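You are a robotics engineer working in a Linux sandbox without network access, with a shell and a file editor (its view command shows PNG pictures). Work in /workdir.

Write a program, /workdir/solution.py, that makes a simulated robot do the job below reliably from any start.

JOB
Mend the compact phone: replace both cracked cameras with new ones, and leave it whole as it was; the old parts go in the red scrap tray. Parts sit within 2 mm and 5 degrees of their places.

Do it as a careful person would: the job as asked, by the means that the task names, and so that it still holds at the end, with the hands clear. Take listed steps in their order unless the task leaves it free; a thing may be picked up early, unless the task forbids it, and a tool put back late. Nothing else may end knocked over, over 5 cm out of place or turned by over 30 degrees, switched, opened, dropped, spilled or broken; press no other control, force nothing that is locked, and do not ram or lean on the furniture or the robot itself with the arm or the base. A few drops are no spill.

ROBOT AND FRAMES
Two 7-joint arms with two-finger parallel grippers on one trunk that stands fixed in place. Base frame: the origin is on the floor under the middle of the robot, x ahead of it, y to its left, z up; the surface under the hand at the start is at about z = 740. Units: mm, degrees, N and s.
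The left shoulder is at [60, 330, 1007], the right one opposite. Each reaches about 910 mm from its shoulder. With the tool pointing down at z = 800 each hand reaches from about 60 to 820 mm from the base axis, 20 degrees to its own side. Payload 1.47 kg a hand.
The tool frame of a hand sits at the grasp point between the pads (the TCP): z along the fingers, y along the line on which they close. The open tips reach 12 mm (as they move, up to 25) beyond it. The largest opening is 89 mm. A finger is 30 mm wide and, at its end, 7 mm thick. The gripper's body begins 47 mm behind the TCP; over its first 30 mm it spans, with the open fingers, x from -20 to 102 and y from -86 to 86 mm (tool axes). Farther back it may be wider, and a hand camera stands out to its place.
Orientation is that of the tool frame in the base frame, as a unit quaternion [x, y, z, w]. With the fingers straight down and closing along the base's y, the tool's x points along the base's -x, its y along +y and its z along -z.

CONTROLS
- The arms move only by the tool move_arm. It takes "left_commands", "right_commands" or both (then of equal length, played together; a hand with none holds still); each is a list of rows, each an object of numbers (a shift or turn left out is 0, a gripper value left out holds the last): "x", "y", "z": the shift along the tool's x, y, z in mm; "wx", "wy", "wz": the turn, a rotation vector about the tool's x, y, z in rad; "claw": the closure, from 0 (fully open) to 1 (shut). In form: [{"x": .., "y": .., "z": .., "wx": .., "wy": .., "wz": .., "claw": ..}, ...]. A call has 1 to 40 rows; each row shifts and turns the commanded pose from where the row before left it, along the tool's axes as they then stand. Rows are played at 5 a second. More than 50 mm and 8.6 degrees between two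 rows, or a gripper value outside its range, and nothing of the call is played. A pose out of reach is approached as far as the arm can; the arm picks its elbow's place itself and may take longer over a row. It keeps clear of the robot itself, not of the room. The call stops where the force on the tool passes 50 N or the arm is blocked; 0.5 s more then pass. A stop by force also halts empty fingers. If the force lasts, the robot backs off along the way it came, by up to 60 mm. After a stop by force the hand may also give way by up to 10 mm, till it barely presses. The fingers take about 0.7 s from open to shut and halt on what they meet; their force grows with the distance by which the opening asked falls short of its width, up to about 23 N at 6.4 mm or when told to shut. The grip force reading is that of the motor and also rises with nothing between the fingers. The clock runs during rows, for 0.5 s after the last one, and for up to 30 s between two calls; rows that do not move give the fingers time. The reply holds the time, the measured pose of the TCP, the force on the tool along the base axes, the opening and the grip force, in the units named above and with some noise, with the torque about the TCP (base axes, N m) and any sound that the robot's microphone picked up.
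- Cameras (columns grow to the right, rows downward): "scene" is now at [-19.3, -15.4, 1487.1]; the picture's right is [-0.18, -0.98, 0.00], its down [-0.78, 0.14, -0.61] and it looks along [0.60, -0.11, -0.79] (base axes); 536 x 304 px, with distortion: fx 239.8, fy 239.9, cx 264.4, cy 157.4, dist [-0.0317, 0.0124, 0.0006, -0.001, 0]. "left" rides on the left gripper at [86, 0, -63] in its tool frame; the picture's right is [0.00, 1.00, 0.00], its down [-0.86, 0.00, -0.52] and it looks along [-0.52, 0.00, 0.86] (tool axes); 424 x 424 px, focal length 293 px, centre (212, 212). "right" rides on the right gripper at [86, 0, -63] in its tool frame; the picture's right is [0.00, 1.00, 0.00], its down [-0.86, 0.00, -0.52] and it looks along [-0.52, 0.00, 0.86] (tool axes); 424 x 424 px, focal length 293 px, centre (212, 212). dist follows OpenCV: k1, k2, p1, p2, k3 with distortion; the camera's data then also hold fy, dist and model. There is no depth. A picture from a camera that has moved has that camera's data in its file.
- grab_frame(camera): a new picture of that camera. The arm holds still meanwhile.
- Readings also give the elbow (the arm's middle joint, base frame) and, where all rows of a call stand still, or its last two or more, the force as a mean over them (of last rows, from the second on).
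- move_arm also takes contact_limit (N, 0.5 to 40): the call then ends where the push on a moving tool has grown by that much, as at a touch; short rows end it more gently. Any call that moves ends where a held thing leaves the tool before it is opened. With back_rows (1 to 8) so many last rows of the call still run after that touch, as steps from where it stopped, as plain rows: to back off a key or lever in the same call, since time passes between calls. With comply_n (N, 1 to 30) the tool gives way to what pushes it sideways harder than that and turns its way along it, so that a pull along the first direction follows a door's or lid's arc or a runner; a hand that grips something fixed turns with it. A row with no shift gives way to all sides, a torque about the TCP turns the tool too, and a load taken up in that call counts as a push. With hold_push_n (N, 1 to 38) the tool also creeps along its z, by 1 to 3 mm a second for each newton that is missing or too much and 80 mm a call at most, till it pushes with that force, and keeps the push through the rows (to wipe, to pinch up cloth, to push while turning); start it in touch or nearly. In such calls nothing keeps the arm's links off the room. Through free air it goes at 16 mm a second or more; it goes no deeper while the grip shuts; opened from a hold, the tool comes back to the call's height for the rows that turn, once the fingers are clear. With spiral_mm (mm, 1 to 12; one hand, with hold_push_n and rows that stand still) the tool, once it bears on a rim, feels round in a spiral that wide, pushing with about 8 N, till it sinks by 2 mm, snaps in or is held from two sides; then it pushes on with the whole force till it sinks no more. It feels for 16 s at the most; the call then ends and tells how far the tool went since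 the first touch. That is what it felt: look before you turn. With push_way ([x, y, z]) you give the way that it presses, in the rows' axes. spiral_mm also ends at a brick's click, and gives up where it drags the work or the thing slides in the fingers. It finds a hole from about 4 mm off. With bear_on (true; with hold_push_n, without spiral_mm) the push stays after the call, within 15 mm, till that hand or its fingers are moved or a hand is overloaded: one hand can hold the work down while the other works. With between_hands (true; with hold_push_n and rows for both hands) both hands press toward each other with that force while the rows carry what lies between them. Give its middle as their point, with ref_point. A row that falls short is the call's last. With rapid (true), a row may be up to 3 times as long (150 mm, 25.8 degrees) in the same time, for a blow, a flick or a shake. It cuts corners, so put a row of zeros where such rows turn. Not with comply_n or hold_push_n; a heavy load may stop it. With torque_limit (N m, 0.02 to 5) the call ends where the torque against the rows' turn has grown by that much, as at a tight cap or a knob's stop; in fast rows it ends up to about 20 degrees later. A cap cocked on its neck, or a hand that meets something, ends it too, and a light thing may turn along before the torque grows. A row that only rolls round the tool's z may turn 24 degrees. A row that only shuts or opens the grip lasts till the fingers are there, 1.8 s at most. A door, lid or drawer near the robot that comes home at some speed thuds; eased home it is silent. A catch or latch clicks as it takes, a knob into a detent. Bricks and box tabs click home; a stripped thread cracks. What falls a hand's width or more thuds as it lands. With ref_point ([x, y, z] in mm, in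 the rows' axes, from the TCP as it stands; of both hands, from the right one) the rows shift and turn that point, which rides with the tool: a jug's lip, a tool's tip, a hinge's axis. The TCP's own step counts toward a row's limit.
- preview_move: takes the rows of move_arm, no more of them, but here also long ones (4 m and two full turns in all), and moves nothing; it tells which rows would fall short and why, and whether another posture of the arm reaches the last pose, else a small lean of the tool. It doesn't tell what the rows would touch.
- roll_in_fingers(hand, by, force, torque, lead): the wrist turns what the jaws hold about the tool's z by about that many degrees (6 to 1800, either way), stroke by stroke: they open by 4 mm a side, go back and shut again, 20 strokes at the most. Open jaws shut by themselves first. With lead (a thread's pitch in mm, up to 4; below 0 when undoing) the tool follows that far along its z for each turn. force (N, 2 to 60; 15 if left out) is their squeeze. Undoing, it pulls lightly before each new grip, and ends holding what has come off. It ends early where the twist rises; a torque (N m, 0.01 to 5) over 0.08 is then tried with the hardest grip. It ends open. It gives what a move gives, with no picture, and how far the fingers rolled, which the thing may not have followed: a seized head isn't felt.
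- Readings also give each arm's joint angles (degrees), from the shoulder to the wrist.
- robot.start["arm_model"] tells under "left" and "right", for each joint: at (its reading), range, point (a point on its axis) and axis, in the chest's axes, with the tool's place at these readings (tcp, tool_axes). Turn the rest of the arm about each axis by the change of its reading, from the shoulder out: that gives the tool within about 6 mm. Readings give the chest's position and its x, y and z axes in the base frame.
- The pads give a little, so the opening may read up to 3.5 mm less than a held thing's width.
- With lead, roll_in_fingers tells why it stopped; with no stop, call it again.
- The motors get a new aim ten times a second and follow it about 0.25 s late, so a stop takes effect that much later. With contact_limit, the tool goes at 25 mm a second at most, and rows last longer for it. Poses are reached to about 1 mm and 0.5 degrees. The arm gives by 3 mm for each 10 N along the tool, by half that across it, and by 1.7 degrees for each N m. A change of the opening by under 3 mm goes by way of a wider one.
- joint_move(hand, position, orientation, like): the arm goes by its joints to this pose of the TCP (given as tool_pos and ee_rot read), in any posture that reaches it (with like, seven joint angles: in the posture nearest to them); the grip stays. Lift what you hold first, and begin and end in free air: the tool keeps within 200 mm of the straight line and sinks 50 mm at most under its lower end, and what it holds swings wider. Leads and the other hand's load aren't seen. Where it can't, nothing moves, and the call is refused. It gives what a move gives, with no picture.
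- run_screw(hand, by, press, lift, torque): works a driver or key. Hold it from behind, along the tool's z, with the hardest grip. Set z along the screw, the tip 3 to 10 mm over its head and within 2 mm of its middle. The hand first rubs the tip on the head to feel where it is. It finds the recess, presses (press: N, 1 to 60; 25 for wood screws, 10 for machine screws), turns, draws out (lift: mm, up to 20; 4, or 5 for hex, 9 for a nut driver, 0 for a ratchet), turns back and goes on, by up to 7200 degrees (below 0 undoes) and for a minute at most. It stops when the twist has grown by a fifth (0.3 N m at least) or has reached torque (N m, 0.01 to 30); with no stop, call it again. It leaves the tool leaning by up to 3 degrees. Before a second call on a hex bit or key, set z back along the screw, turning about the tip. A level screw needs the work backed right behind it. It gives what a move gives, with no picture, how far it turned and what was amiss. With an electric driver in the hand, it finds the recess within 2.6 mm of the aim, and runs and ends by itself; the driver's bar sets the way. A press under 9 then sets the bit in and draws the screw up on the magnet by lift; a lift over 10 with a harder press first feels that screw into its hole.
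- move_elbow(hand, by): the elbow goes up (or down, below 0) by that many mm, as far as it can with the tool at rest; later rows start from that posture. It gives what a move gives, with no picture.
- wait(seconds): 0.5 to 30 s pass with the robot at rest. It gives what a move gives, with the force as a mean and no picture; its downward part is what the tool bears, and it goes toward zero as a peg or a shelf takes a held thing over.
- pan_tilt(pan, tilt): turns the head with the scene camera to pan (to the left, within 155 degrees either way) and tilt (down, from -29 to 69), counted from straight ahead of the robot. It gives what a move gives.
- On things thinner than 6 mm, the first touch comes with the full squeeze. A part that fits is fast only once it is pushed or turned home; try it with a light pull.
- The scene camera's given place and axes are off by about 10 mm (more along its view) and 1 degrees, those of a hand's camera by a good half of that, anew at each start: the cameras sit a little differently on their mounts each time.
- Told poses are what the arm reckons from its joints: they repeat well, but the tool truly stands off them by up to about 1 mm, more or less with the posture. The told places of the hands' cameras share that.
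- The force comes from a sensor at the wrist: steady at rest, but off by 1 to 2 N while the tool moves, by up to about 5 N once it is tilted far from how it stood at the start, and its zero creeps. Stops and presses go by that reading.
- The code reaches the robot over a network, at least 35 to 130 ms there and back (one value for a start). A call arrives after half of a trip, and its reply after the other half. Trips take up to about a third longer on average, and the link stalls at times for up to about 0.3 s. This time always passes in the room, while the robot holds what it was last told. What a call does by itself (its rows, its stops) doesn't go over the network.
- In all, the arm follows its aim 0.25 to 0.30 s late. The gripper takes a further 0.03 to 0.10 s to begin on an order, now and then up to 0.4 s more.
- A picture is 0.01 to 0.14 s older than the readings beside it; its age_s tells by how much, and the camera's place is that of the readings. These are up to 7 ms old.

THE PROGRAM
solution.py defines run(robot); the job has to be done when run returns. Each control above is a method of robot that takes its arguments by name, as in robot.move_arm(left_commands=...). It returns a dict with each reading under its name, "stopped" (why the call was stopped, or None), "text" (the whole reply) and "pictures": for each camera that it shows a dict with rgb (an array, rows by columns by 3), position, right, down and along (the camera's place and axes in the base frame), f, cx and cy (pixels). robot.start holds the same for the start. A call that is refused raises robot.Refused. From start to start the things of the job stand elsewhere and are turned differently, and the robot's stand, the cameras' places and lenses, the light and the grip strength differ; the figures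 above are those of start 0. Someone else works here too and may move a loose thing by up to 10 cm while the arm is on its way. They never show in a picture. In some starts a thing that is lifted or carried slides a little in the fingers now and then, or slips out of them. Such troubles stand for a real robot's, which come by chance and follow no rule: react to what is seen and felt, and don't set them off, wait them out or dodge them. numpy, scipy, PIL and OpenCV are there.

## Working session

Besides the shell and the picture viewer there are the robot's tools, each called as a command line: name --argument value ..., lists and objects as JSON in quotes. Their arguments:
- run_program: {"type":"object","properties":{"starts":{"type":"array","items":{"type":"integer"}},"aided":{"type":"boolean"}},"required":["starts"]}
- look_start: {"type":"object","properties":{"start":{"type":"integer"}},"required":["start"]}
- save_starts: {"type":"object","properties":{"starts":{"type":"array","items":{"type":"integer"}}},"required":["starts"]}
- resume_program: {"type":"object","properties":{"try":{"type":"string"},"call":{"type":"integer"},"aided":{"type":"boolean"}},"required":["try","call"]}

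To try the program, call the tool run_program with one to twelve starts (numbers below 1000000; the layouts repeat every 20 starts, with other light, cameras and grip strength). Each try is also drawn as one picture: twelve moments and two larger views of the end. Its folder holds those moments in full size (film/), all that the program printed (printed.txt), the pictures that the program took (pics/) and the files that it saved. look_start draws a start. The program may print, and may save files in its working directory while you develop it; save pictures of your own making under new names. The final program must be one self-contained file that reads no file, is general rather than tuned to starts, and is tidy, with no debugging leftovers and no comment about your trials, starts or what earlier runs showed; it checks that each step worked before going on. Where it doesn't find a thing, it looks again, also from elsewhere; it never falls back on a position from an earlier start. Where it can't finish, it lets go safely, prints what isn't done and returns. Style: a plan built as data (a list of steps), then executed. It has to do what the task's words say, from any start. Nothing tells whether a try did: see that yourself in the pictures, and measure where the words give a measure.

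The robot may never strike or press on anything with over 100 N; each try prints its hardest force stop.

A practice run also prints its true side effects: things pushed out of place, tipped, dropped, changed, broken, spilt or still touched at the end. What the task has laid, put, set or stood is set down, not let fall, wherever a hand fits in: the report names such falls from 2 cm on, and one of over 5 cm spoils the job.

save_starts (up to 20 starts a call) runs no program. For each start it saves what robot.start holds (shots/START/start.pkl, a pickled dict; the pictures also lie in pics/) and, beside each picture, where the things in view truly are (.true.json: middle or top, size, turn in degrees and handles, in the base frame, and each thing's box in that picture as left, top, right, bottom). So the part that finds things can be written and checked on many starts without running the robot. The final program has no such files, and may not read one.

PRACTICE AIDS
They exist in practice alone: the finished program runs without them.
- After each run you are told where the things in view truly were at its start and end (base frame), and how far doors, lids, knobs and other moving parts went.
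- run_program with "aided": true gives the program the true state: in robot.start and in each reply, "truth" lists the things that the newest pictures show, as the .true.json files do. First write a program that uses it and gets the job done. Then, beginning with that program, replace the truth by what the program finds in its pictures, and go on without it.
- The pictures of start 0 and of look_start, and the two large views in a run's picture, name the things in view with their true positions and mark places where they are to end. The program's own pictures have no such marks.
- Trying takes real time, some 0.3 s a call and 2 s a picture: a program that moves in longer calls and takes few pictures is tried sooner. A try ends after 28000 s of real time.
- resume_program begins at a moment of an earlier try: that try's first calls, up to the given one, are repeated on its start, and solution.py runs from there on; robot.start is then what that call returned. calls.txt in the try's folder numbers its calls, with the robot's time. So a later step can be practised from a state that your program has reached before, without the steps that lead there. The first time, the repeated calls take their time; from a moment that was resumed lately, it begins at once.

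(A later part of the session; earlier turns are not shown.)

View /workdir/pics/all_scene.png

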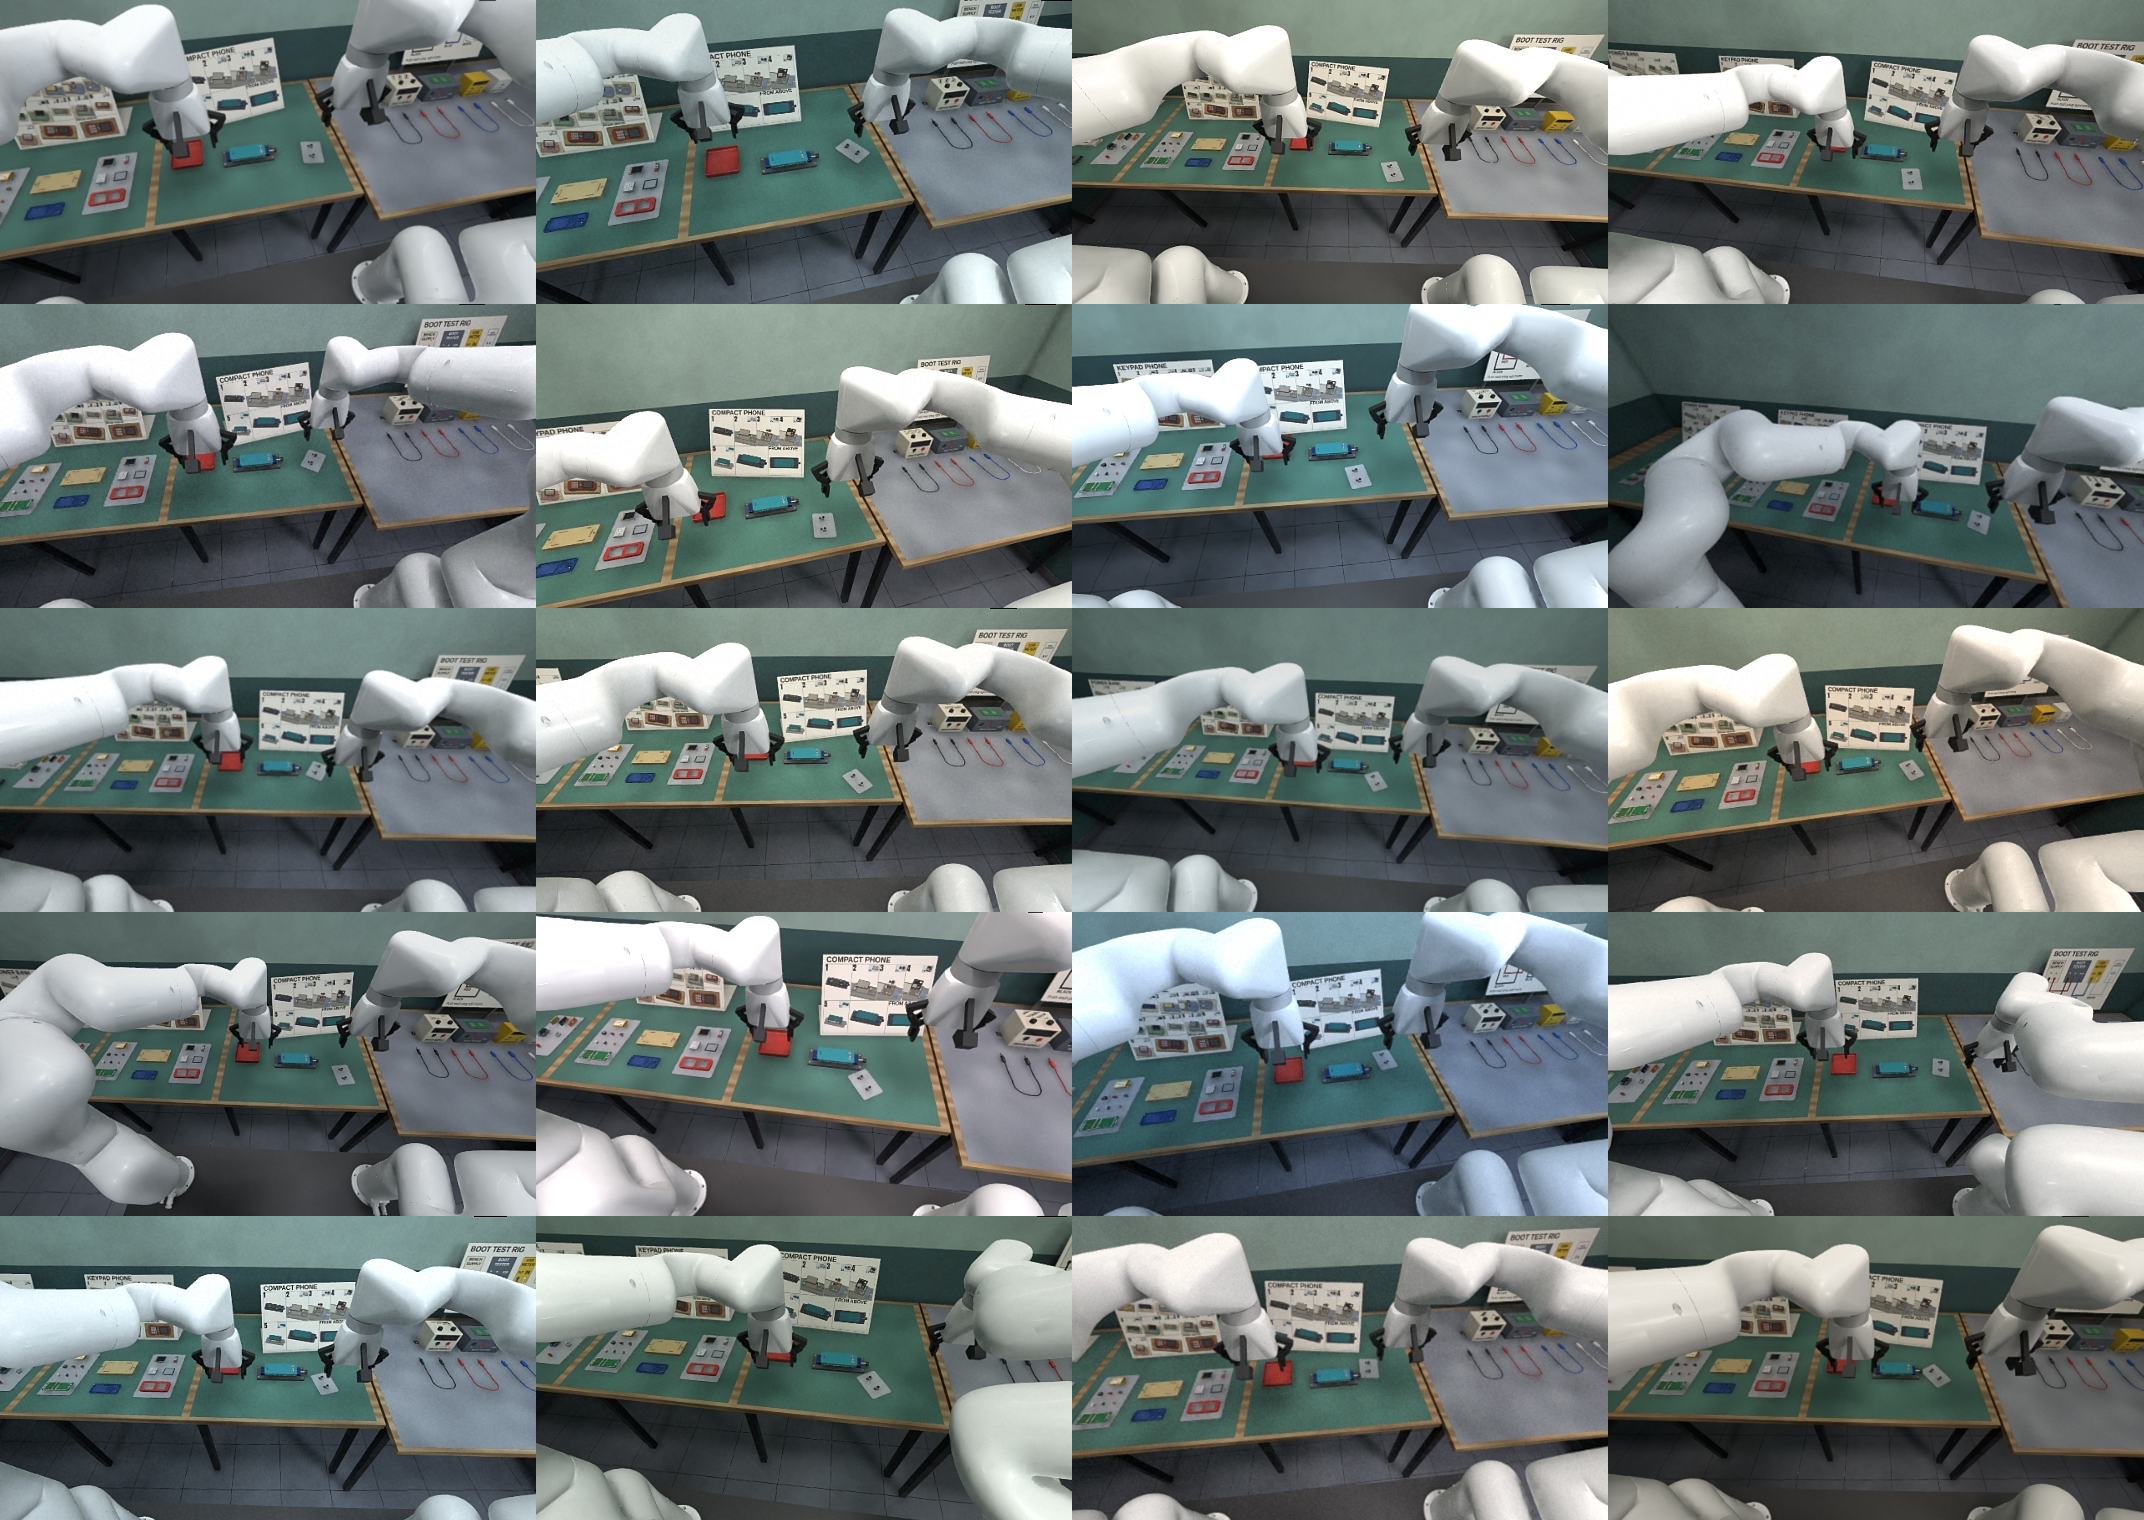

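View /workdir/pics/all_right.png

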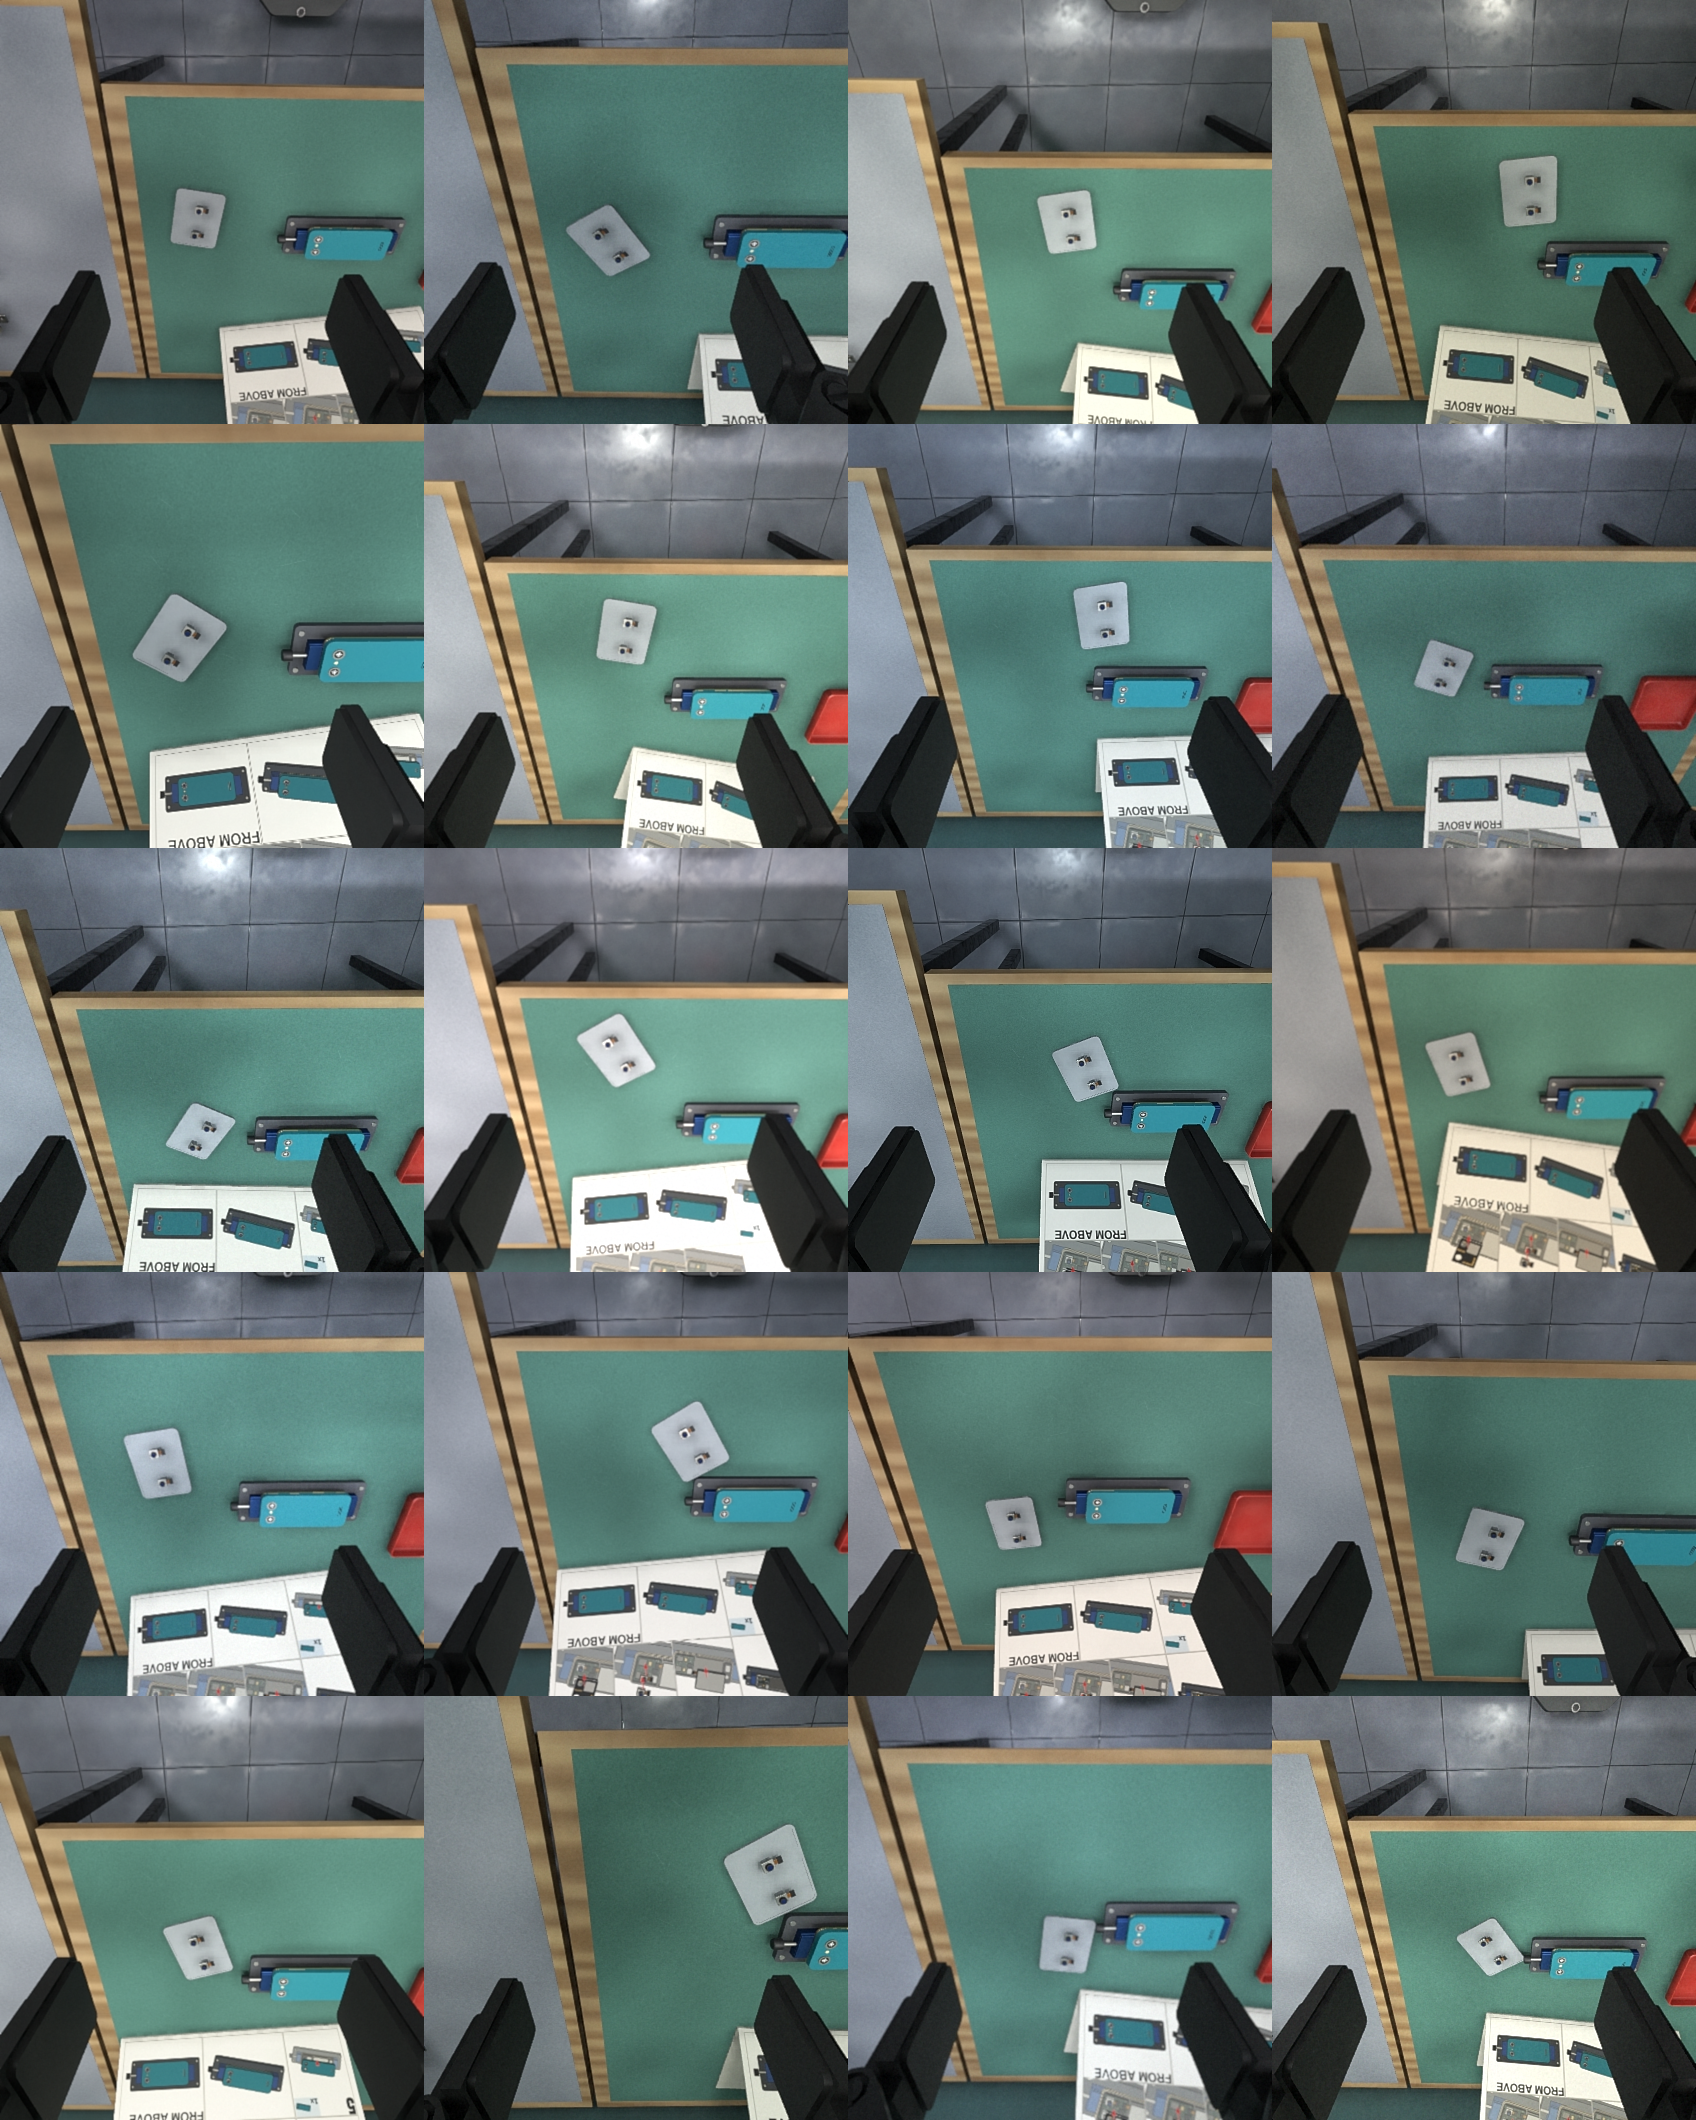

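```bash
mkdir -p /workdir/dev; cd /workdir; cat > dev/lib0.py <<'EOF'
import numpy as np, cv2, json, pickle
from scipy.spatial.transform import Rotation as Rot
DOWN = np.array([[-1.,0,0],[0,1,0],[0,0,-1]])
def Rz(d): return Rot.from_euler('z', d, degrees=True).as_matrix()
def Ry(d): return Rot.from_euler('y', d, degrees=True).as_matrix()
def Rx(d): return Rot.from_euler('x', d, degrees=True).as_matrix()
CAM = np.array([86.,0,-63]); CAMDIR=np.array([-0.517,0,0.856])
class H:
    def __init__(s, robot, side):
        s.r=robot; s.side=side; s.last=robot.start; s.n=0
    def pose(s):
        return np.array(s.last[s.side+'_tool_pos'],float), Rot.from_quat(s.last[s.side+'_ee_rot']).as_matrix()
    def rows(s,p,R,step=40,ang=7,p0=None,R0=None):
        if p0 is None: p0,R0=s.pose()
        p=np.array(p,float)
        rv=Rot.from_matrix(R0.T@R).as_rotvec()
        n=max(1,int(np.ceil(max(np.linalg.norm(p-p0)/step, np.degrees(np.linalg.norm(rv))/ang))))
        out=[];Rc=R0
        for i in range(n):
            d=Rc.T@(p-p0)/n
            out.append(dict(x=d[0],y=d[1],z=d[2],wx=rv[0]/n,wy=rv[1]/n,wz=rv[2]/n))
            Rc=Rc@Rot.from_rotvec(rv/n).as_matrix()
        return [{k:float(v) for k,v in r.items()} for r in out]
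    def play(s,rows,tag='',**kw):
        for i in range(0,len(rows),40):
            s.last=s.r.move_arm(**{s.side+'_commands':rows[i:i+40]},**kw)
            s.show(tag)
            if s.last['stopped']: break
        return s.last
    def show(s,tag=''):
        l=s.last;h=s.side
        p,R=s.pose()
        e=Rot.from_matrix(R@DOWN.T).as_euler('xyz',degrees=True)
        extra=[x for x in l['text'].split('\n') if not x.startswith(('left_','right_','chest','clock','head'))]
        print(tag,'t=%.1f'%l['clock'],p,np.round(e,2),'F',l[h+'_wrist_force'],'T',l[h+'_wrist_torque'],'gap',l[h+'_finger_gap'],l[h+'_finger_force'],l['stopped'],extra)
    def go(s,p,R=None,step=40,ang=7,claw=None,tag='go',**kw):
        if R is None: R=s.pose()[1]
        rows=s.rows(p,R,step,ang)
        if claw is not None: rows[0]['claw']=claw
        return s.play(rows,tag,**kw)
    def claw(s,c,tag='claw'):
        return s.play([dict(claw=c)],tag)
    def gap(s,g): return s.claw(1-g/89.,'gap%.1f'%g)
    def look(s,target,R,dist):
        cam=np.array(target,float)-R@CAMDIR*dist
        s.go(cam-R@CAM,R,tag='look')
        return s.pic()
    def pic(s):
        r=s.r.grab_frame(camera=s.side)
        s.lastpic=r
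        return r['pictures'][s.side]
EOF
cat > dev/e1.py <<'EOF'
def run(robot):
    h=H(robot,'right'); l=H(robot,'left')
    print(robot.start.get('truth'))
    l.go([400,330,1050],DOWN)
    h.last=l.last
    print(l.last['text']); print(l.last.keys(), l.last['pictures'].keys())
    # leaflet, start 4
    c=np.array([860,-135,873.]); 
    R=Rz(12)@Ry(-35)@DOWN
    side=Rz(12)@np.array([0,1.,0]); up=Rz(12)@np.array([0.34,0,0.94])
    h.look(c,R,340)
    for u in (55,-65):
        for v in (140,45,-50,-140):
            h.look(c+side*v+up*u,R,190)
    h.go([560,-100,950],DOWN)
    P=np.array([630,-50,771.])
    h.look(P,Ry(31)@DOWN,200)
    h.look(P+[0,-45,0],DOWN,160)
    h.look(P+[0,45,0],DOWN,160)
    h.look(P+[0,-45,0],Ry(-25)@DOWN,190)
    h.look(P+[0,45,0],Ry(-25)@DOWN,190)
    h.go([600,-200,900],DOWN)
    h.look([617,-295,755],DOWN,170)
    h.look([617,-295,755],Rz(-34)@DOWN,145)
    h.look([617,-295,755],Rz(-34)@Ry(-25)@DOWN,160)
    h.look([617,-295,755],Rz(56)@Ry(-20)@DOWN,160)
    h.go([600,-200,900],Rz(90)@DOWN)
    h.look(P+[0,-45,0],Rz(90)@Ry(-25)@DOWN,180)
EOF
cat dev/lib0.py dev/e1.py > solution.py
```

```text
(no output)
```

run_program --starts '[4]' --aided true

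```text
start 4: the program ran to its end; ended at 45 s after 42 calls; force stops 0; side effects: none; picture: runs/003_start4/film.png
truly, at the start (base frame, mm): fresh camera middle [599.0, -277.0, 755.0], turned -124.0 degrees; fresh camera middle [640.0, -305.0, 755.0], turned -124.0 degrees; back cover middle [630.0, -50.0, 771.0], turned -90.0 degrees; cracked camera middle [617.0, -97.0, 771.0], turned -90.0 degrees; cracked camera middle [643.0, -97.0, 771.0], turned -90.0 degrees; mend scrap top [680.0, 185.0, 744.0], turned -90.0 degrees; spares board middle [617.0, -295.0, 745.0], turned -124.0 degrees; compact phone leaflet middle [882.0, -130.0, 873.0], turned -78.0 degrees; red scrap tray middle [680.0, 185.0, 750.0], turned -90.0 degrees
truly, at the end (base frame, mm): fresh camera middle [599.0, -277.0, 755.0], turned -124.0 degrees; fresh camera middle [640.0, -305.0, 755.0], turned -124.0 degrees; back cover middle [630.0, -50.0, 771.0], turned -90.0 degrees; mend scrap top [680.0, 185.0, 744.0], turned -90.0 degrees; spares board middle [617.0, -295.0, 745.0], turned -124.0 degrees; compact phone leaflet middle [882.0, -130.0, 873.0], turned -78.0 degrees; front cover middle [538.0, 460.0, 749.0], turned -90.0 degrees; screen window middle [620.0, 428.0, 752.0], turned -90.0 degrees; fascia parts board middle [610.0, 460.0, 745.0], turned -90.0 degrees; number keypad middle [620.0, 496.0, 754.0], turned -90.0 degrees; call keypad middle [695.0, 418.0, 754.0], turned -90.0 degrees; red scrap tray middle [680.0, 185.0, 750.0], turned -90.0 degrees; small screen middle [695.0, 488.0, 753.0], turned -90.0 degrees
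e tool's z of: [330.0, -30.0]"]
look t=25.3 [634.4 -96.9 845.4] [-0.34 -0.   -0.34] F [0.8, -0.6, 0.1] T [0.09, 0.11, -0.01] gap 88.8 0.1 None ["right joints allow a turn about the tool's z of: [350.0, -40.0]"]
look t=27.4 [632.5  -4.7 844.6] [ 0.34 -0.11  0.11] F [-0.1, -0.1, 0.0] T [0.01, -0.02, 0.0] gap 88.8 0.0 None ["right joints allow a turn about the tool's z of: [340.0, -50.0]"]
look t=29.8 [576.5 -95.  856.2] [ -0.12 -25.29   0.03] F [0.1, -0.5, 0.0] T [0.07, -0.01, 0.04] gap 88.8 0.1 None ["right joints allow a turn about the tool's z of: [360.0, -70.0]"]
look t=31.1 [577.3  -4.8 856.5] [ -0.1 -24.6  -0.1] F [0.5, -0.3, 0.1] T [0.03, 0.03, 0.03] gap 88.8 0.1 None ["right joints allow a turn about the tool's z of: [350.0, -70.0]"]
go t=33.2 [ 599.5 -199.6  899.3] [ 0.23 -0.11  0.11] F [0.4, -0.1, -0.2] T [0.02, 0.05, -0.01] gap 88.8 0.1 None ["right joints allow a turn about the tool's z of: [340.0, -40.0]"]
look t=35.3 [ 615.4 -296.   838.1] [-0.34 -0.11  0.11] F [0.2, 0.2, -0.1] T [-0.03, 0.02, -0.01] gap 88.8 0.0 None ["right joints allow a turn about the tool's z of: [360.0, -30.0]"]
look t=37.1 [ 626.6 -301.4  817.2] [-3.000e-02  1.100e-01 -3.408e+01] F [0.7, -0.4, -0.1] T [0.05, 0.1, 0.0] gap 88.8 0.1 None ["right joints allow a turn about the tool's z of: [350.0, -60.0]"]
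look t=38.9 [ 593.  -278.9  822.4] [  0.2  -24.96 -34.24] F [0.5, -0.5, -0.4] T [0.07, 0.01, 0.01] gap 88.8 0.1 None ["right joints allow a turn about the tool's z of: [350.0, -90.0]"]
look t=42.8 [ 603.  -307.6  824.8] [ -0.68 -20.76  40.57] F [0.1, -0.2, -0.1] T [0.02, -0.01, 0.02] gap 88.8 0.1 None ['right hand out of reach, approached as far as the arm can: row 12 (row 12: joint 7 at its end (1 is at the shoulder); short by 2.0 mm and 7.0 degrees)', "right joints allow a turn about the tool's z of: [350.0, 0.0]"]
go t=44.5 [ 603.2 -306.6  826. ] [ -0.72 -20.86  40.58] F [0.4, -0.2, 0.3] T [0.02, 0.05, 0.04] gap 88.8 0.0 None ['right hand out of reach, approached as far as the arm can: row 1 (row 1: joint 7 at its end (1 is at the shoulder); short by 16.0 mm and 6.0 degrees)', "right joints allow a turn about the tool's z of: [350.0, 0.0]"]
look t=45.3 [ 603.  -306.5  825.7] [ -0.68 -20.76  40.57] F [0.3, -0.2, 0.0] T [0.02, 0.02, 0.03] gap 88.8 0.1 None ['right hand out of reach, approached as far as the arm can: row 1 (row 1: joint 7 at its end (1 is at the shoulder); short by 21.0 mm and 6.0 degrees)', "right joints allow a turn about the tool's z of: [350.0, 0.0]"]
```

```bash
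cd /workdir; ls runs/003_start4 runs/003_start4/pics; head -60 runs/003_start4/printed.txt | cut -c1-600; cat runs/003_start4/calls.txt | head -20
```

```text
runs/003_start4:
calls.txt
film
film.png
pics
printed.txt
solution.py

runs/003_start4/pics:
000_left.json
000_left.png
000_right.json
000_right.png
000_scene.json
000_scene.png
003_right.json
003_right.png
006_right.json
006_right.png
008_right.json
008_right.png
010_right.json
010_right.png
012_right.json
012_right.png
015_right.json
015_right.png
017_right.json
017_right.png
019_right.json
019_right.png
022_right.json
022_right.png
025_right.json
025_right.png
028_right.json
028_right.png
030_right.json
030_right.png
032_right.json
032_right.png
035_right.json
035_right.png
038_right.json
038_right.png
041_right.json
041_right.png
043_right.json
043_right.png
046_right.json
046_right.png
049_right.json
049_right.png
[{'name': 'fresh camera', 'centre': [599.0, -277.0, 755.0], 'size': [22.0, 13.0, 9.0], 'yaw': -124.0, 'tilt': 0, 'foot_top_z': [751.0, 760.0]}, {'name': 'fresh camera', 'centre': [640.0, -305.0, 755.0], 'size': [22.0, 13.0, 9.0], 'yaw': -124.0, 'tilt': 0, 'foot_top_z': [751.0, 760.0]}, {'name': 'back cover', 'centre': [630.0, -50.0, 771.0], 'size': [136.0, 60.0, 9.0], 'yaw': -90.0, 'tilt': 0, 'foot_top_z': [766.0, 775.0]}, {'name': 'cracked camera', 'centre': [617.0, -97.0, 771.0], 'size': [22.0, 13.0, 9.0], 'yaw': -90.0, 'tilt': 0, 'foot_top_z': [766.0, 775.0]}, {'name': 'cracked camera', 'ce
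go t=2.0 [ 399.1  330.6 1049.5] [ 0.    0.   -0.11] F [-0.2, -0.2, -0.1] T [0.04, -0.04, 0.01] gap 88.8 0.0 None ["left joints allow a turn about the tool's z of: [70.0, -360.0]"]
clock: 2.0
left_tool_pos: [399.1, 330.6, 1049.5]
left_ee_rot: [0.001, 1.0, 0.0, 0.0]
left_wrist_force: [-0.2, -0.2, -0.1]
left_wrist_torque: [0.04, -0.04, 0.01]
left_finger_gap: 88.8
left_finger_force: 0.0
left_joint angles: [27.2, -29.9, -21.3, 129.1, -10.7, 79.2, -169.6]
left_elbow: [-22.9, 393.9, 1284.9]
right_tool_pos: [504.8, -253.6, 999.6]
right_ee_rot: [0.0, 1.0, 0.0, 0.0]
right_wrist_force: [0.4, -0.2, -0.4]
right_wrist_torque: [0.03, 0.07, -0.01]
right_finger_gap: 88.8
right_finger_force: 0.0
right_joint angles: [76.5, -10.7, -62.7, 116.5, -10.2, 68.8, -162.0]
right_elbow: [97.9, -370.9, 1299.0]
left joints allow a turn about the tool's z of: [70.0, -360.0]
chest position: [-0.1, 0.1, 1007.0]
chest axes: [[1.0, 0.0001, 0.0], [-0.0001, 1.0, 0.0], [0.0, 0.0, 1.0]]
head pan, tilt: [-6.9, 48.0]
dict_keys(['stopped', 'text', 'clock', 'left_tool_pos', 'left_ee_rot', 'left_wrist_force', 'left_wrist_torque', 'left_finger_gap', 'left_finger_force', 'left_joint angles', 'left_elbow', 'right_tool_pos', 'right_ee_rot', 'right_wrist_force', 'right_wrist_torque', 'right_finger_gap', 'right_finger_force', 'right_joint angles', 'right_elbow', "left joints allow a turn about the tool's z of", 'chest position', 'chest axes', 'head pan, tilt', 'truth', 'pictures']) dict_keys([])
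look t=4.0 [ 660.2 -177.7 1009.1] [  0.26 -35.14  11.72] F [0.3, -0.3, 0.4] T [0.02, 0.03, 0.04] gap 88.8 0.0 None ["right joints allow a turn about the tool's z of: [360.0, 0.0]"]
look t=7.0 [782.4  -8.4 997.6] [ -0.19 -34.85  12.09] F [-0.1, 0.0, 0.1] T [0.0, -0.01, 0.02] gap 88.8 0.0 None ["right joints allow a turn about the tool's z of: [360.0, -20.0]"]
look t=8.4 [ 804.  -101.1 1000.4] [ -0.23 -34.85  12.22] F [0.6, -0.4, -0.1] T [0.03, 0.03, 0.07] gap 88.8 0.0 None ["right joints allow a turn about the tool's z of: [360.0, -20.0]"]
look t=9.7 [ 822.7 -192.8  998.4] [  0.4  -35.16  12.03] F [-0.2, 0.5, 0.1] T [-0.05, -0.05, -0.01] gap 88.8 0.0 None ["right joints allow a turn about the tool's z of: [360.0, -10.0]"]
look t=11.9 [ 842.  -282.6  999.6] [ -0.18 -35.11  11.98] F [-0.2, -0.2, 0.3] T [0.02, -0.03, 0.03] gap 88.8 0.1 None ["right joints allow a turn about the tool's z of: [360.0, 0.0]"]
look t=15.0 [744.2 -17.4 885.5] [ -0.18 -35.11  11.98] F [0.3, 0.1, 0.0] T [-0.02, 0.0, 0.01] gap 88.8 0.0 None ["right joints allow a turn about the tool's z of: [360.0, -50.0]"]
look t=17.2 [ 763.4 -108.1  887.6] [  0.   -34.76  11.91] F [0.9, -0.3, 0.0] T [0.04, 0.07, 0.06] gap 88.8 0.1 None ["right joints allow a turn about the tool's z of: [360.0, -40.0]"]
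look t=18.6 [ 783.3 -203.   886.3] [ -0.14 -34.85  11.96] F [-0.1, -0.8, -0.1] T [0.07, -0.05, 0.06] gap 88.8 0.1 None ["right joints allow a turn about the tool's z of: [360.0, -30.0]"]
look t=20.1 [ 801.8 -290.2  886.2] [  0.11 -35.38  12.14] F [0.1, -0.8, 0.4] T [0.08, 0.01, 0.07] gap 88.8 0.1 None ["right joints allow a turn about the tool's z of: [360.0, -20.0]"]
go t=22.4 [ 560.1 -100.2  950.5] [-0.23 -0.11 -0.11] F [0.2, -0.5, -0.5] T [0.07, 0.04, -0.01] gap 88.8 0.1 None ["right joints allow a turn about the tool's z of: [330.0, -50.0]"]
look t=23.9 [628.5 -67.  901.6] [ 0.32 19.81  0.52] F [0.2, -0.4, 0.0] T [0.04, 0.03, -0.05] gap 88.8 0.1 None ['right hand out of reach, approached as far as the arm can: row 4 (row 4: the arm is stretched; short by 25.0 mm and 5.0 degrees)', "right joints allow a turn about the tool's z of: [330.0, -30.0]"]
look t=25.3 [634.4 -96.9 845.4] [-0.34 -0.   -0.34] F [0.8, -0.6, 0.1] T [0.09, 0.11, -0.01] gap 88.8 0.1 None ["right joints allow a turn about the tool's z of: [350.0, -40.0]"]
look t=27.4 [632.5  -4.7 844.6] [ 0.34 -0.11  0.11] F [-0.1, -0.1, 0.0] T [0.01, -0.02, 0.0] gap 88.8 0.0 None ["right joints allow a turn about the tool's z of: [340.0, -50.0]"]
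look t=29.8 [576.5 -95.  856.2] [ -0.12 -25.29   0.03] F [0.1, -0.5, 0.0] T [0.07, -0.01, 0.04] gap 88.8 0.1 None ["right joints allow a turn about the tool's z of: [360.0, -70.0]"]
look t=31.1 [577.3  -4.8 856.5] [ -0.1 -24.6  -0.1] F [0.5, -0.3, 0.1] T [0.03, 0.03, 0.03] gap 88.8 0.1 None ["right joints allow a turn about the tool's z of: [350.0, -70.0]"]
go t=33.2 [ 599.5 -199.6  899.3] [ 0.23 -0.11  0.11] F [0.4, -0.1, -0.2] T [0.02, 0.05, -0.01] gap 88.8 0.1 None ["right joints allow a turn about the tool's z of: [340.0, -40.0]"]
look t=35.3 [ 615.4 -296.   838.1] [-0.34 -0.11  0.11] F [0.2, 0.2, -0.1] T [-0.03, 0.02, -0.01] gap 88.8 0.0 None ["right joints allow a turn about the tool's z of: [360.0, -30.0]"]
look t=37.1 [ 626.6 -301.4  817.2] [-3.000e-02  1.100e-01 -3.408e+01] F [0.7, -0.4, -0.1] T [0.05, 0.1, 0.0] gap 88.8 0.1 None ["right joints allow a turn about the tool's z of: [350.0, -60.0]"]
look t=38.9 [ 593.  -278.9  822.4] [  0.2  -24.96 -34.24] F [0.5, -0.5, -0.4] T [0.07, 0.01, 0.01] gap 88.8 0.1 None ["right joints allow a turn about the tool's z of: [350.0, -90.0]"]
look t=42.8 [ 603.  -307.6  824.8] [ -0.68 -20.76  40.57] F [0.1, -0.2, -0.1] T [0.02, -0.01, 0.02] gap 88.8 0.1 None ['right hand out of reach, approached as far as the arm can: row 12 (row 12: joint 7 at its end (1 is at the shoulder); short by 2.0 mm and 7.0 degrees)', "right joints allow a turn about the tool's z of: [350.0, 0.0]"]
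go t=44.5 [ 603.2 -306.6  826. ] [ -0.72 -20.86  40.58] F [0.4, -0.2, 0.3] T [0.02, 0.05, 0.04] gap 88.8 0.0 None ['right hand out of reach, approached as far as the arm can: row 1 (row 1: joint 7 at its end (1 is at the shoulder); short by 16.0 mm and 6.0 degrees)', "right joints allow a turn about the tool's z of: [350.0, 0.0]"]
look t=45.3 [ 603.  -306.5  825.7] [ -0.68 -20.76  40.57] F [0.3, -0.2, 0.0] T [0.02, 0.02, 0.03] gap 88.8 0.1 None ['right hand out of reach, approached as far as the arm can: row 1 (row 1: joint 7 at its end (1 is at the shoulder); short by 21.0 mm and 6.0 degrees)', "right joints allow a turn about the tool's z of: [350.0, 0.0]"]
1 2.0 s move_arm
2 4.0 s move_arm
3 4.1 s grab_frame
4 7.0 s move_arm
5 7.1 s grab_frame
6 8.4 s move_arm
7 8.5 s grab_frame
8 9.7 s move_arm
9 9.8 s grab_frame
10 11.9 s move_arm
11 12.0 s grab_frame
12 15.0 s move_arm
13 15.1 s grab_frame
14 17.2 s move_arm
15 17.2 s grab_frame
16 18.6 s move_arm
17 18.7 s grab_frame
18 20.1 s move_arm
19 20.2 s grab_frame
20 22.4 s move_arm
```

View /workdir/runs/003_start4/film.png

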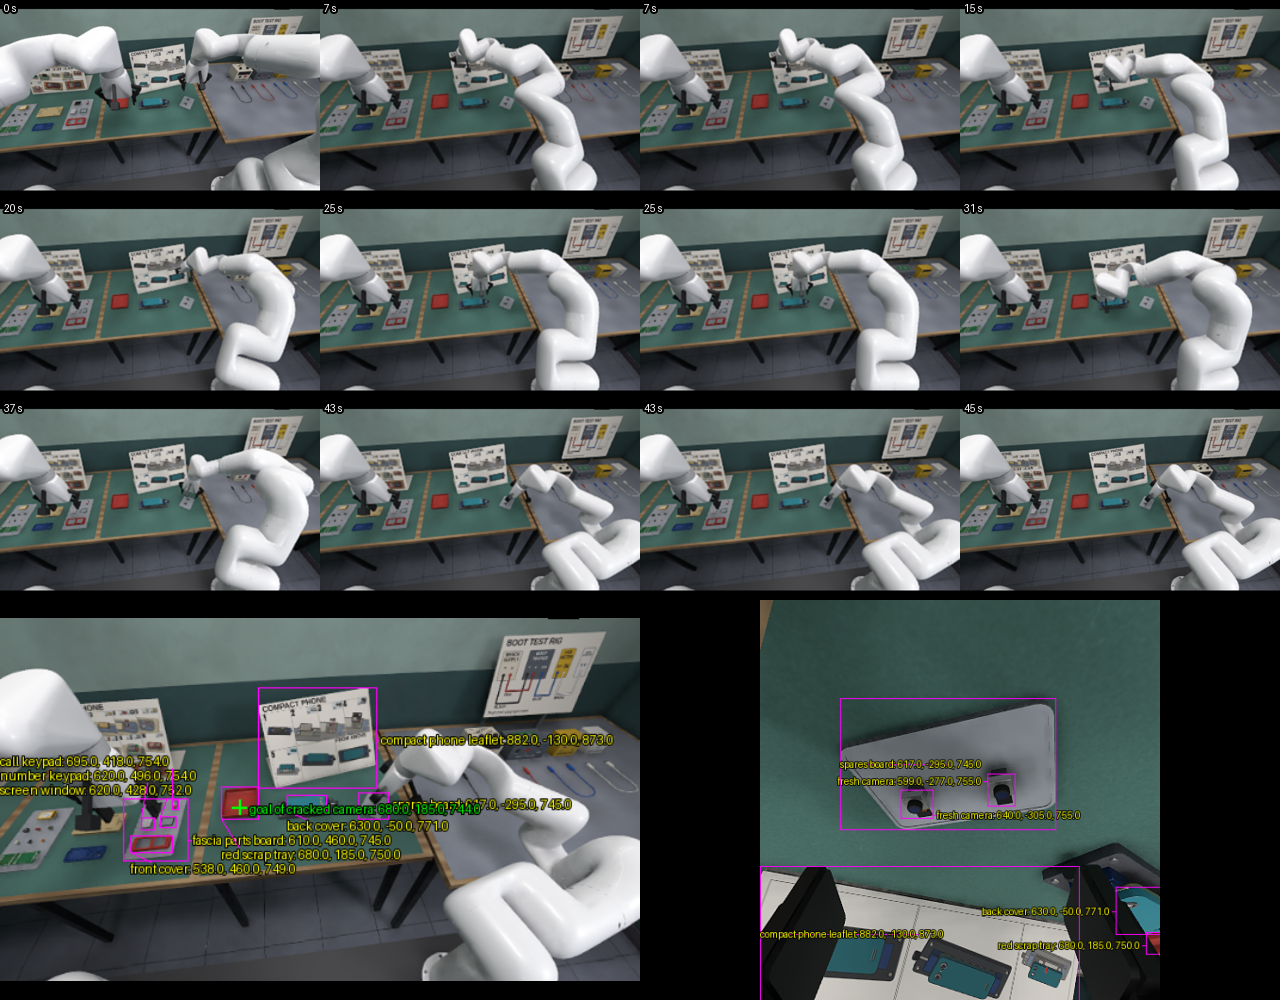

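```bash
cd /workdir; cat > dev/mont.py <<'EOF'
import sys,glob
from PIL import Image, ImageDraw
def mont(files,out,cols=3,scale=1.5,rot=True,crop=None):
    ims=[]
    for f in files:
        im=Image.open(f).convert('RGB')
        if crop: im=im.crop(crop)
        if rot and 'scene' not in f: im=im.rotate(180)
        im=im.resize((int(im.width*scale),int(im.height*scale)),Image.LANCZOS)
        ImageDraw.Draw(im).text((4,4),'/'.join(f.split('/')[-3::2]),fill=(255,255,0))
        ims.append(im)
    w=max(i.width for i in ims);h=max(i.height for i in ims)
    M=Image.new('RGB',(w*min(cols,len(ims)),h*((len(ims)+cols-1)//cols)))
    for k,i in enumerate(ims): M.paste(i,((k%cols)*w,(k//cols)*h))
    M.save(out)
if __name__=='__main__':
    d=sys.argv[1]; a,b=int(sys.argv[2]),int(sys.argv[3]); cols=int(sys.argv[4]); sc=float(sys.argv[5]); out=sys.argv[6]
    fs=[f for f in sorted(glob.glob(d+'/pics/*.png')) if not f.split('/')[-1].startswith('000')][a:b]
    mont(fs,out,cols,sc)
EOF
python3 dev/mont.py runs/003_start4 0 1 1 2.2 pics/m0.png;python3 dev/mont.py runs/003_start4 1 5 2 2 pics/m1.png; python3 dev/mont.py runs/003_start4 5 9 4 1 pics/m2.png; python3 dev/mont.py runs/003_start4 9 18 3 1.5 pics/m3.png
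```

```text
(no output)
```

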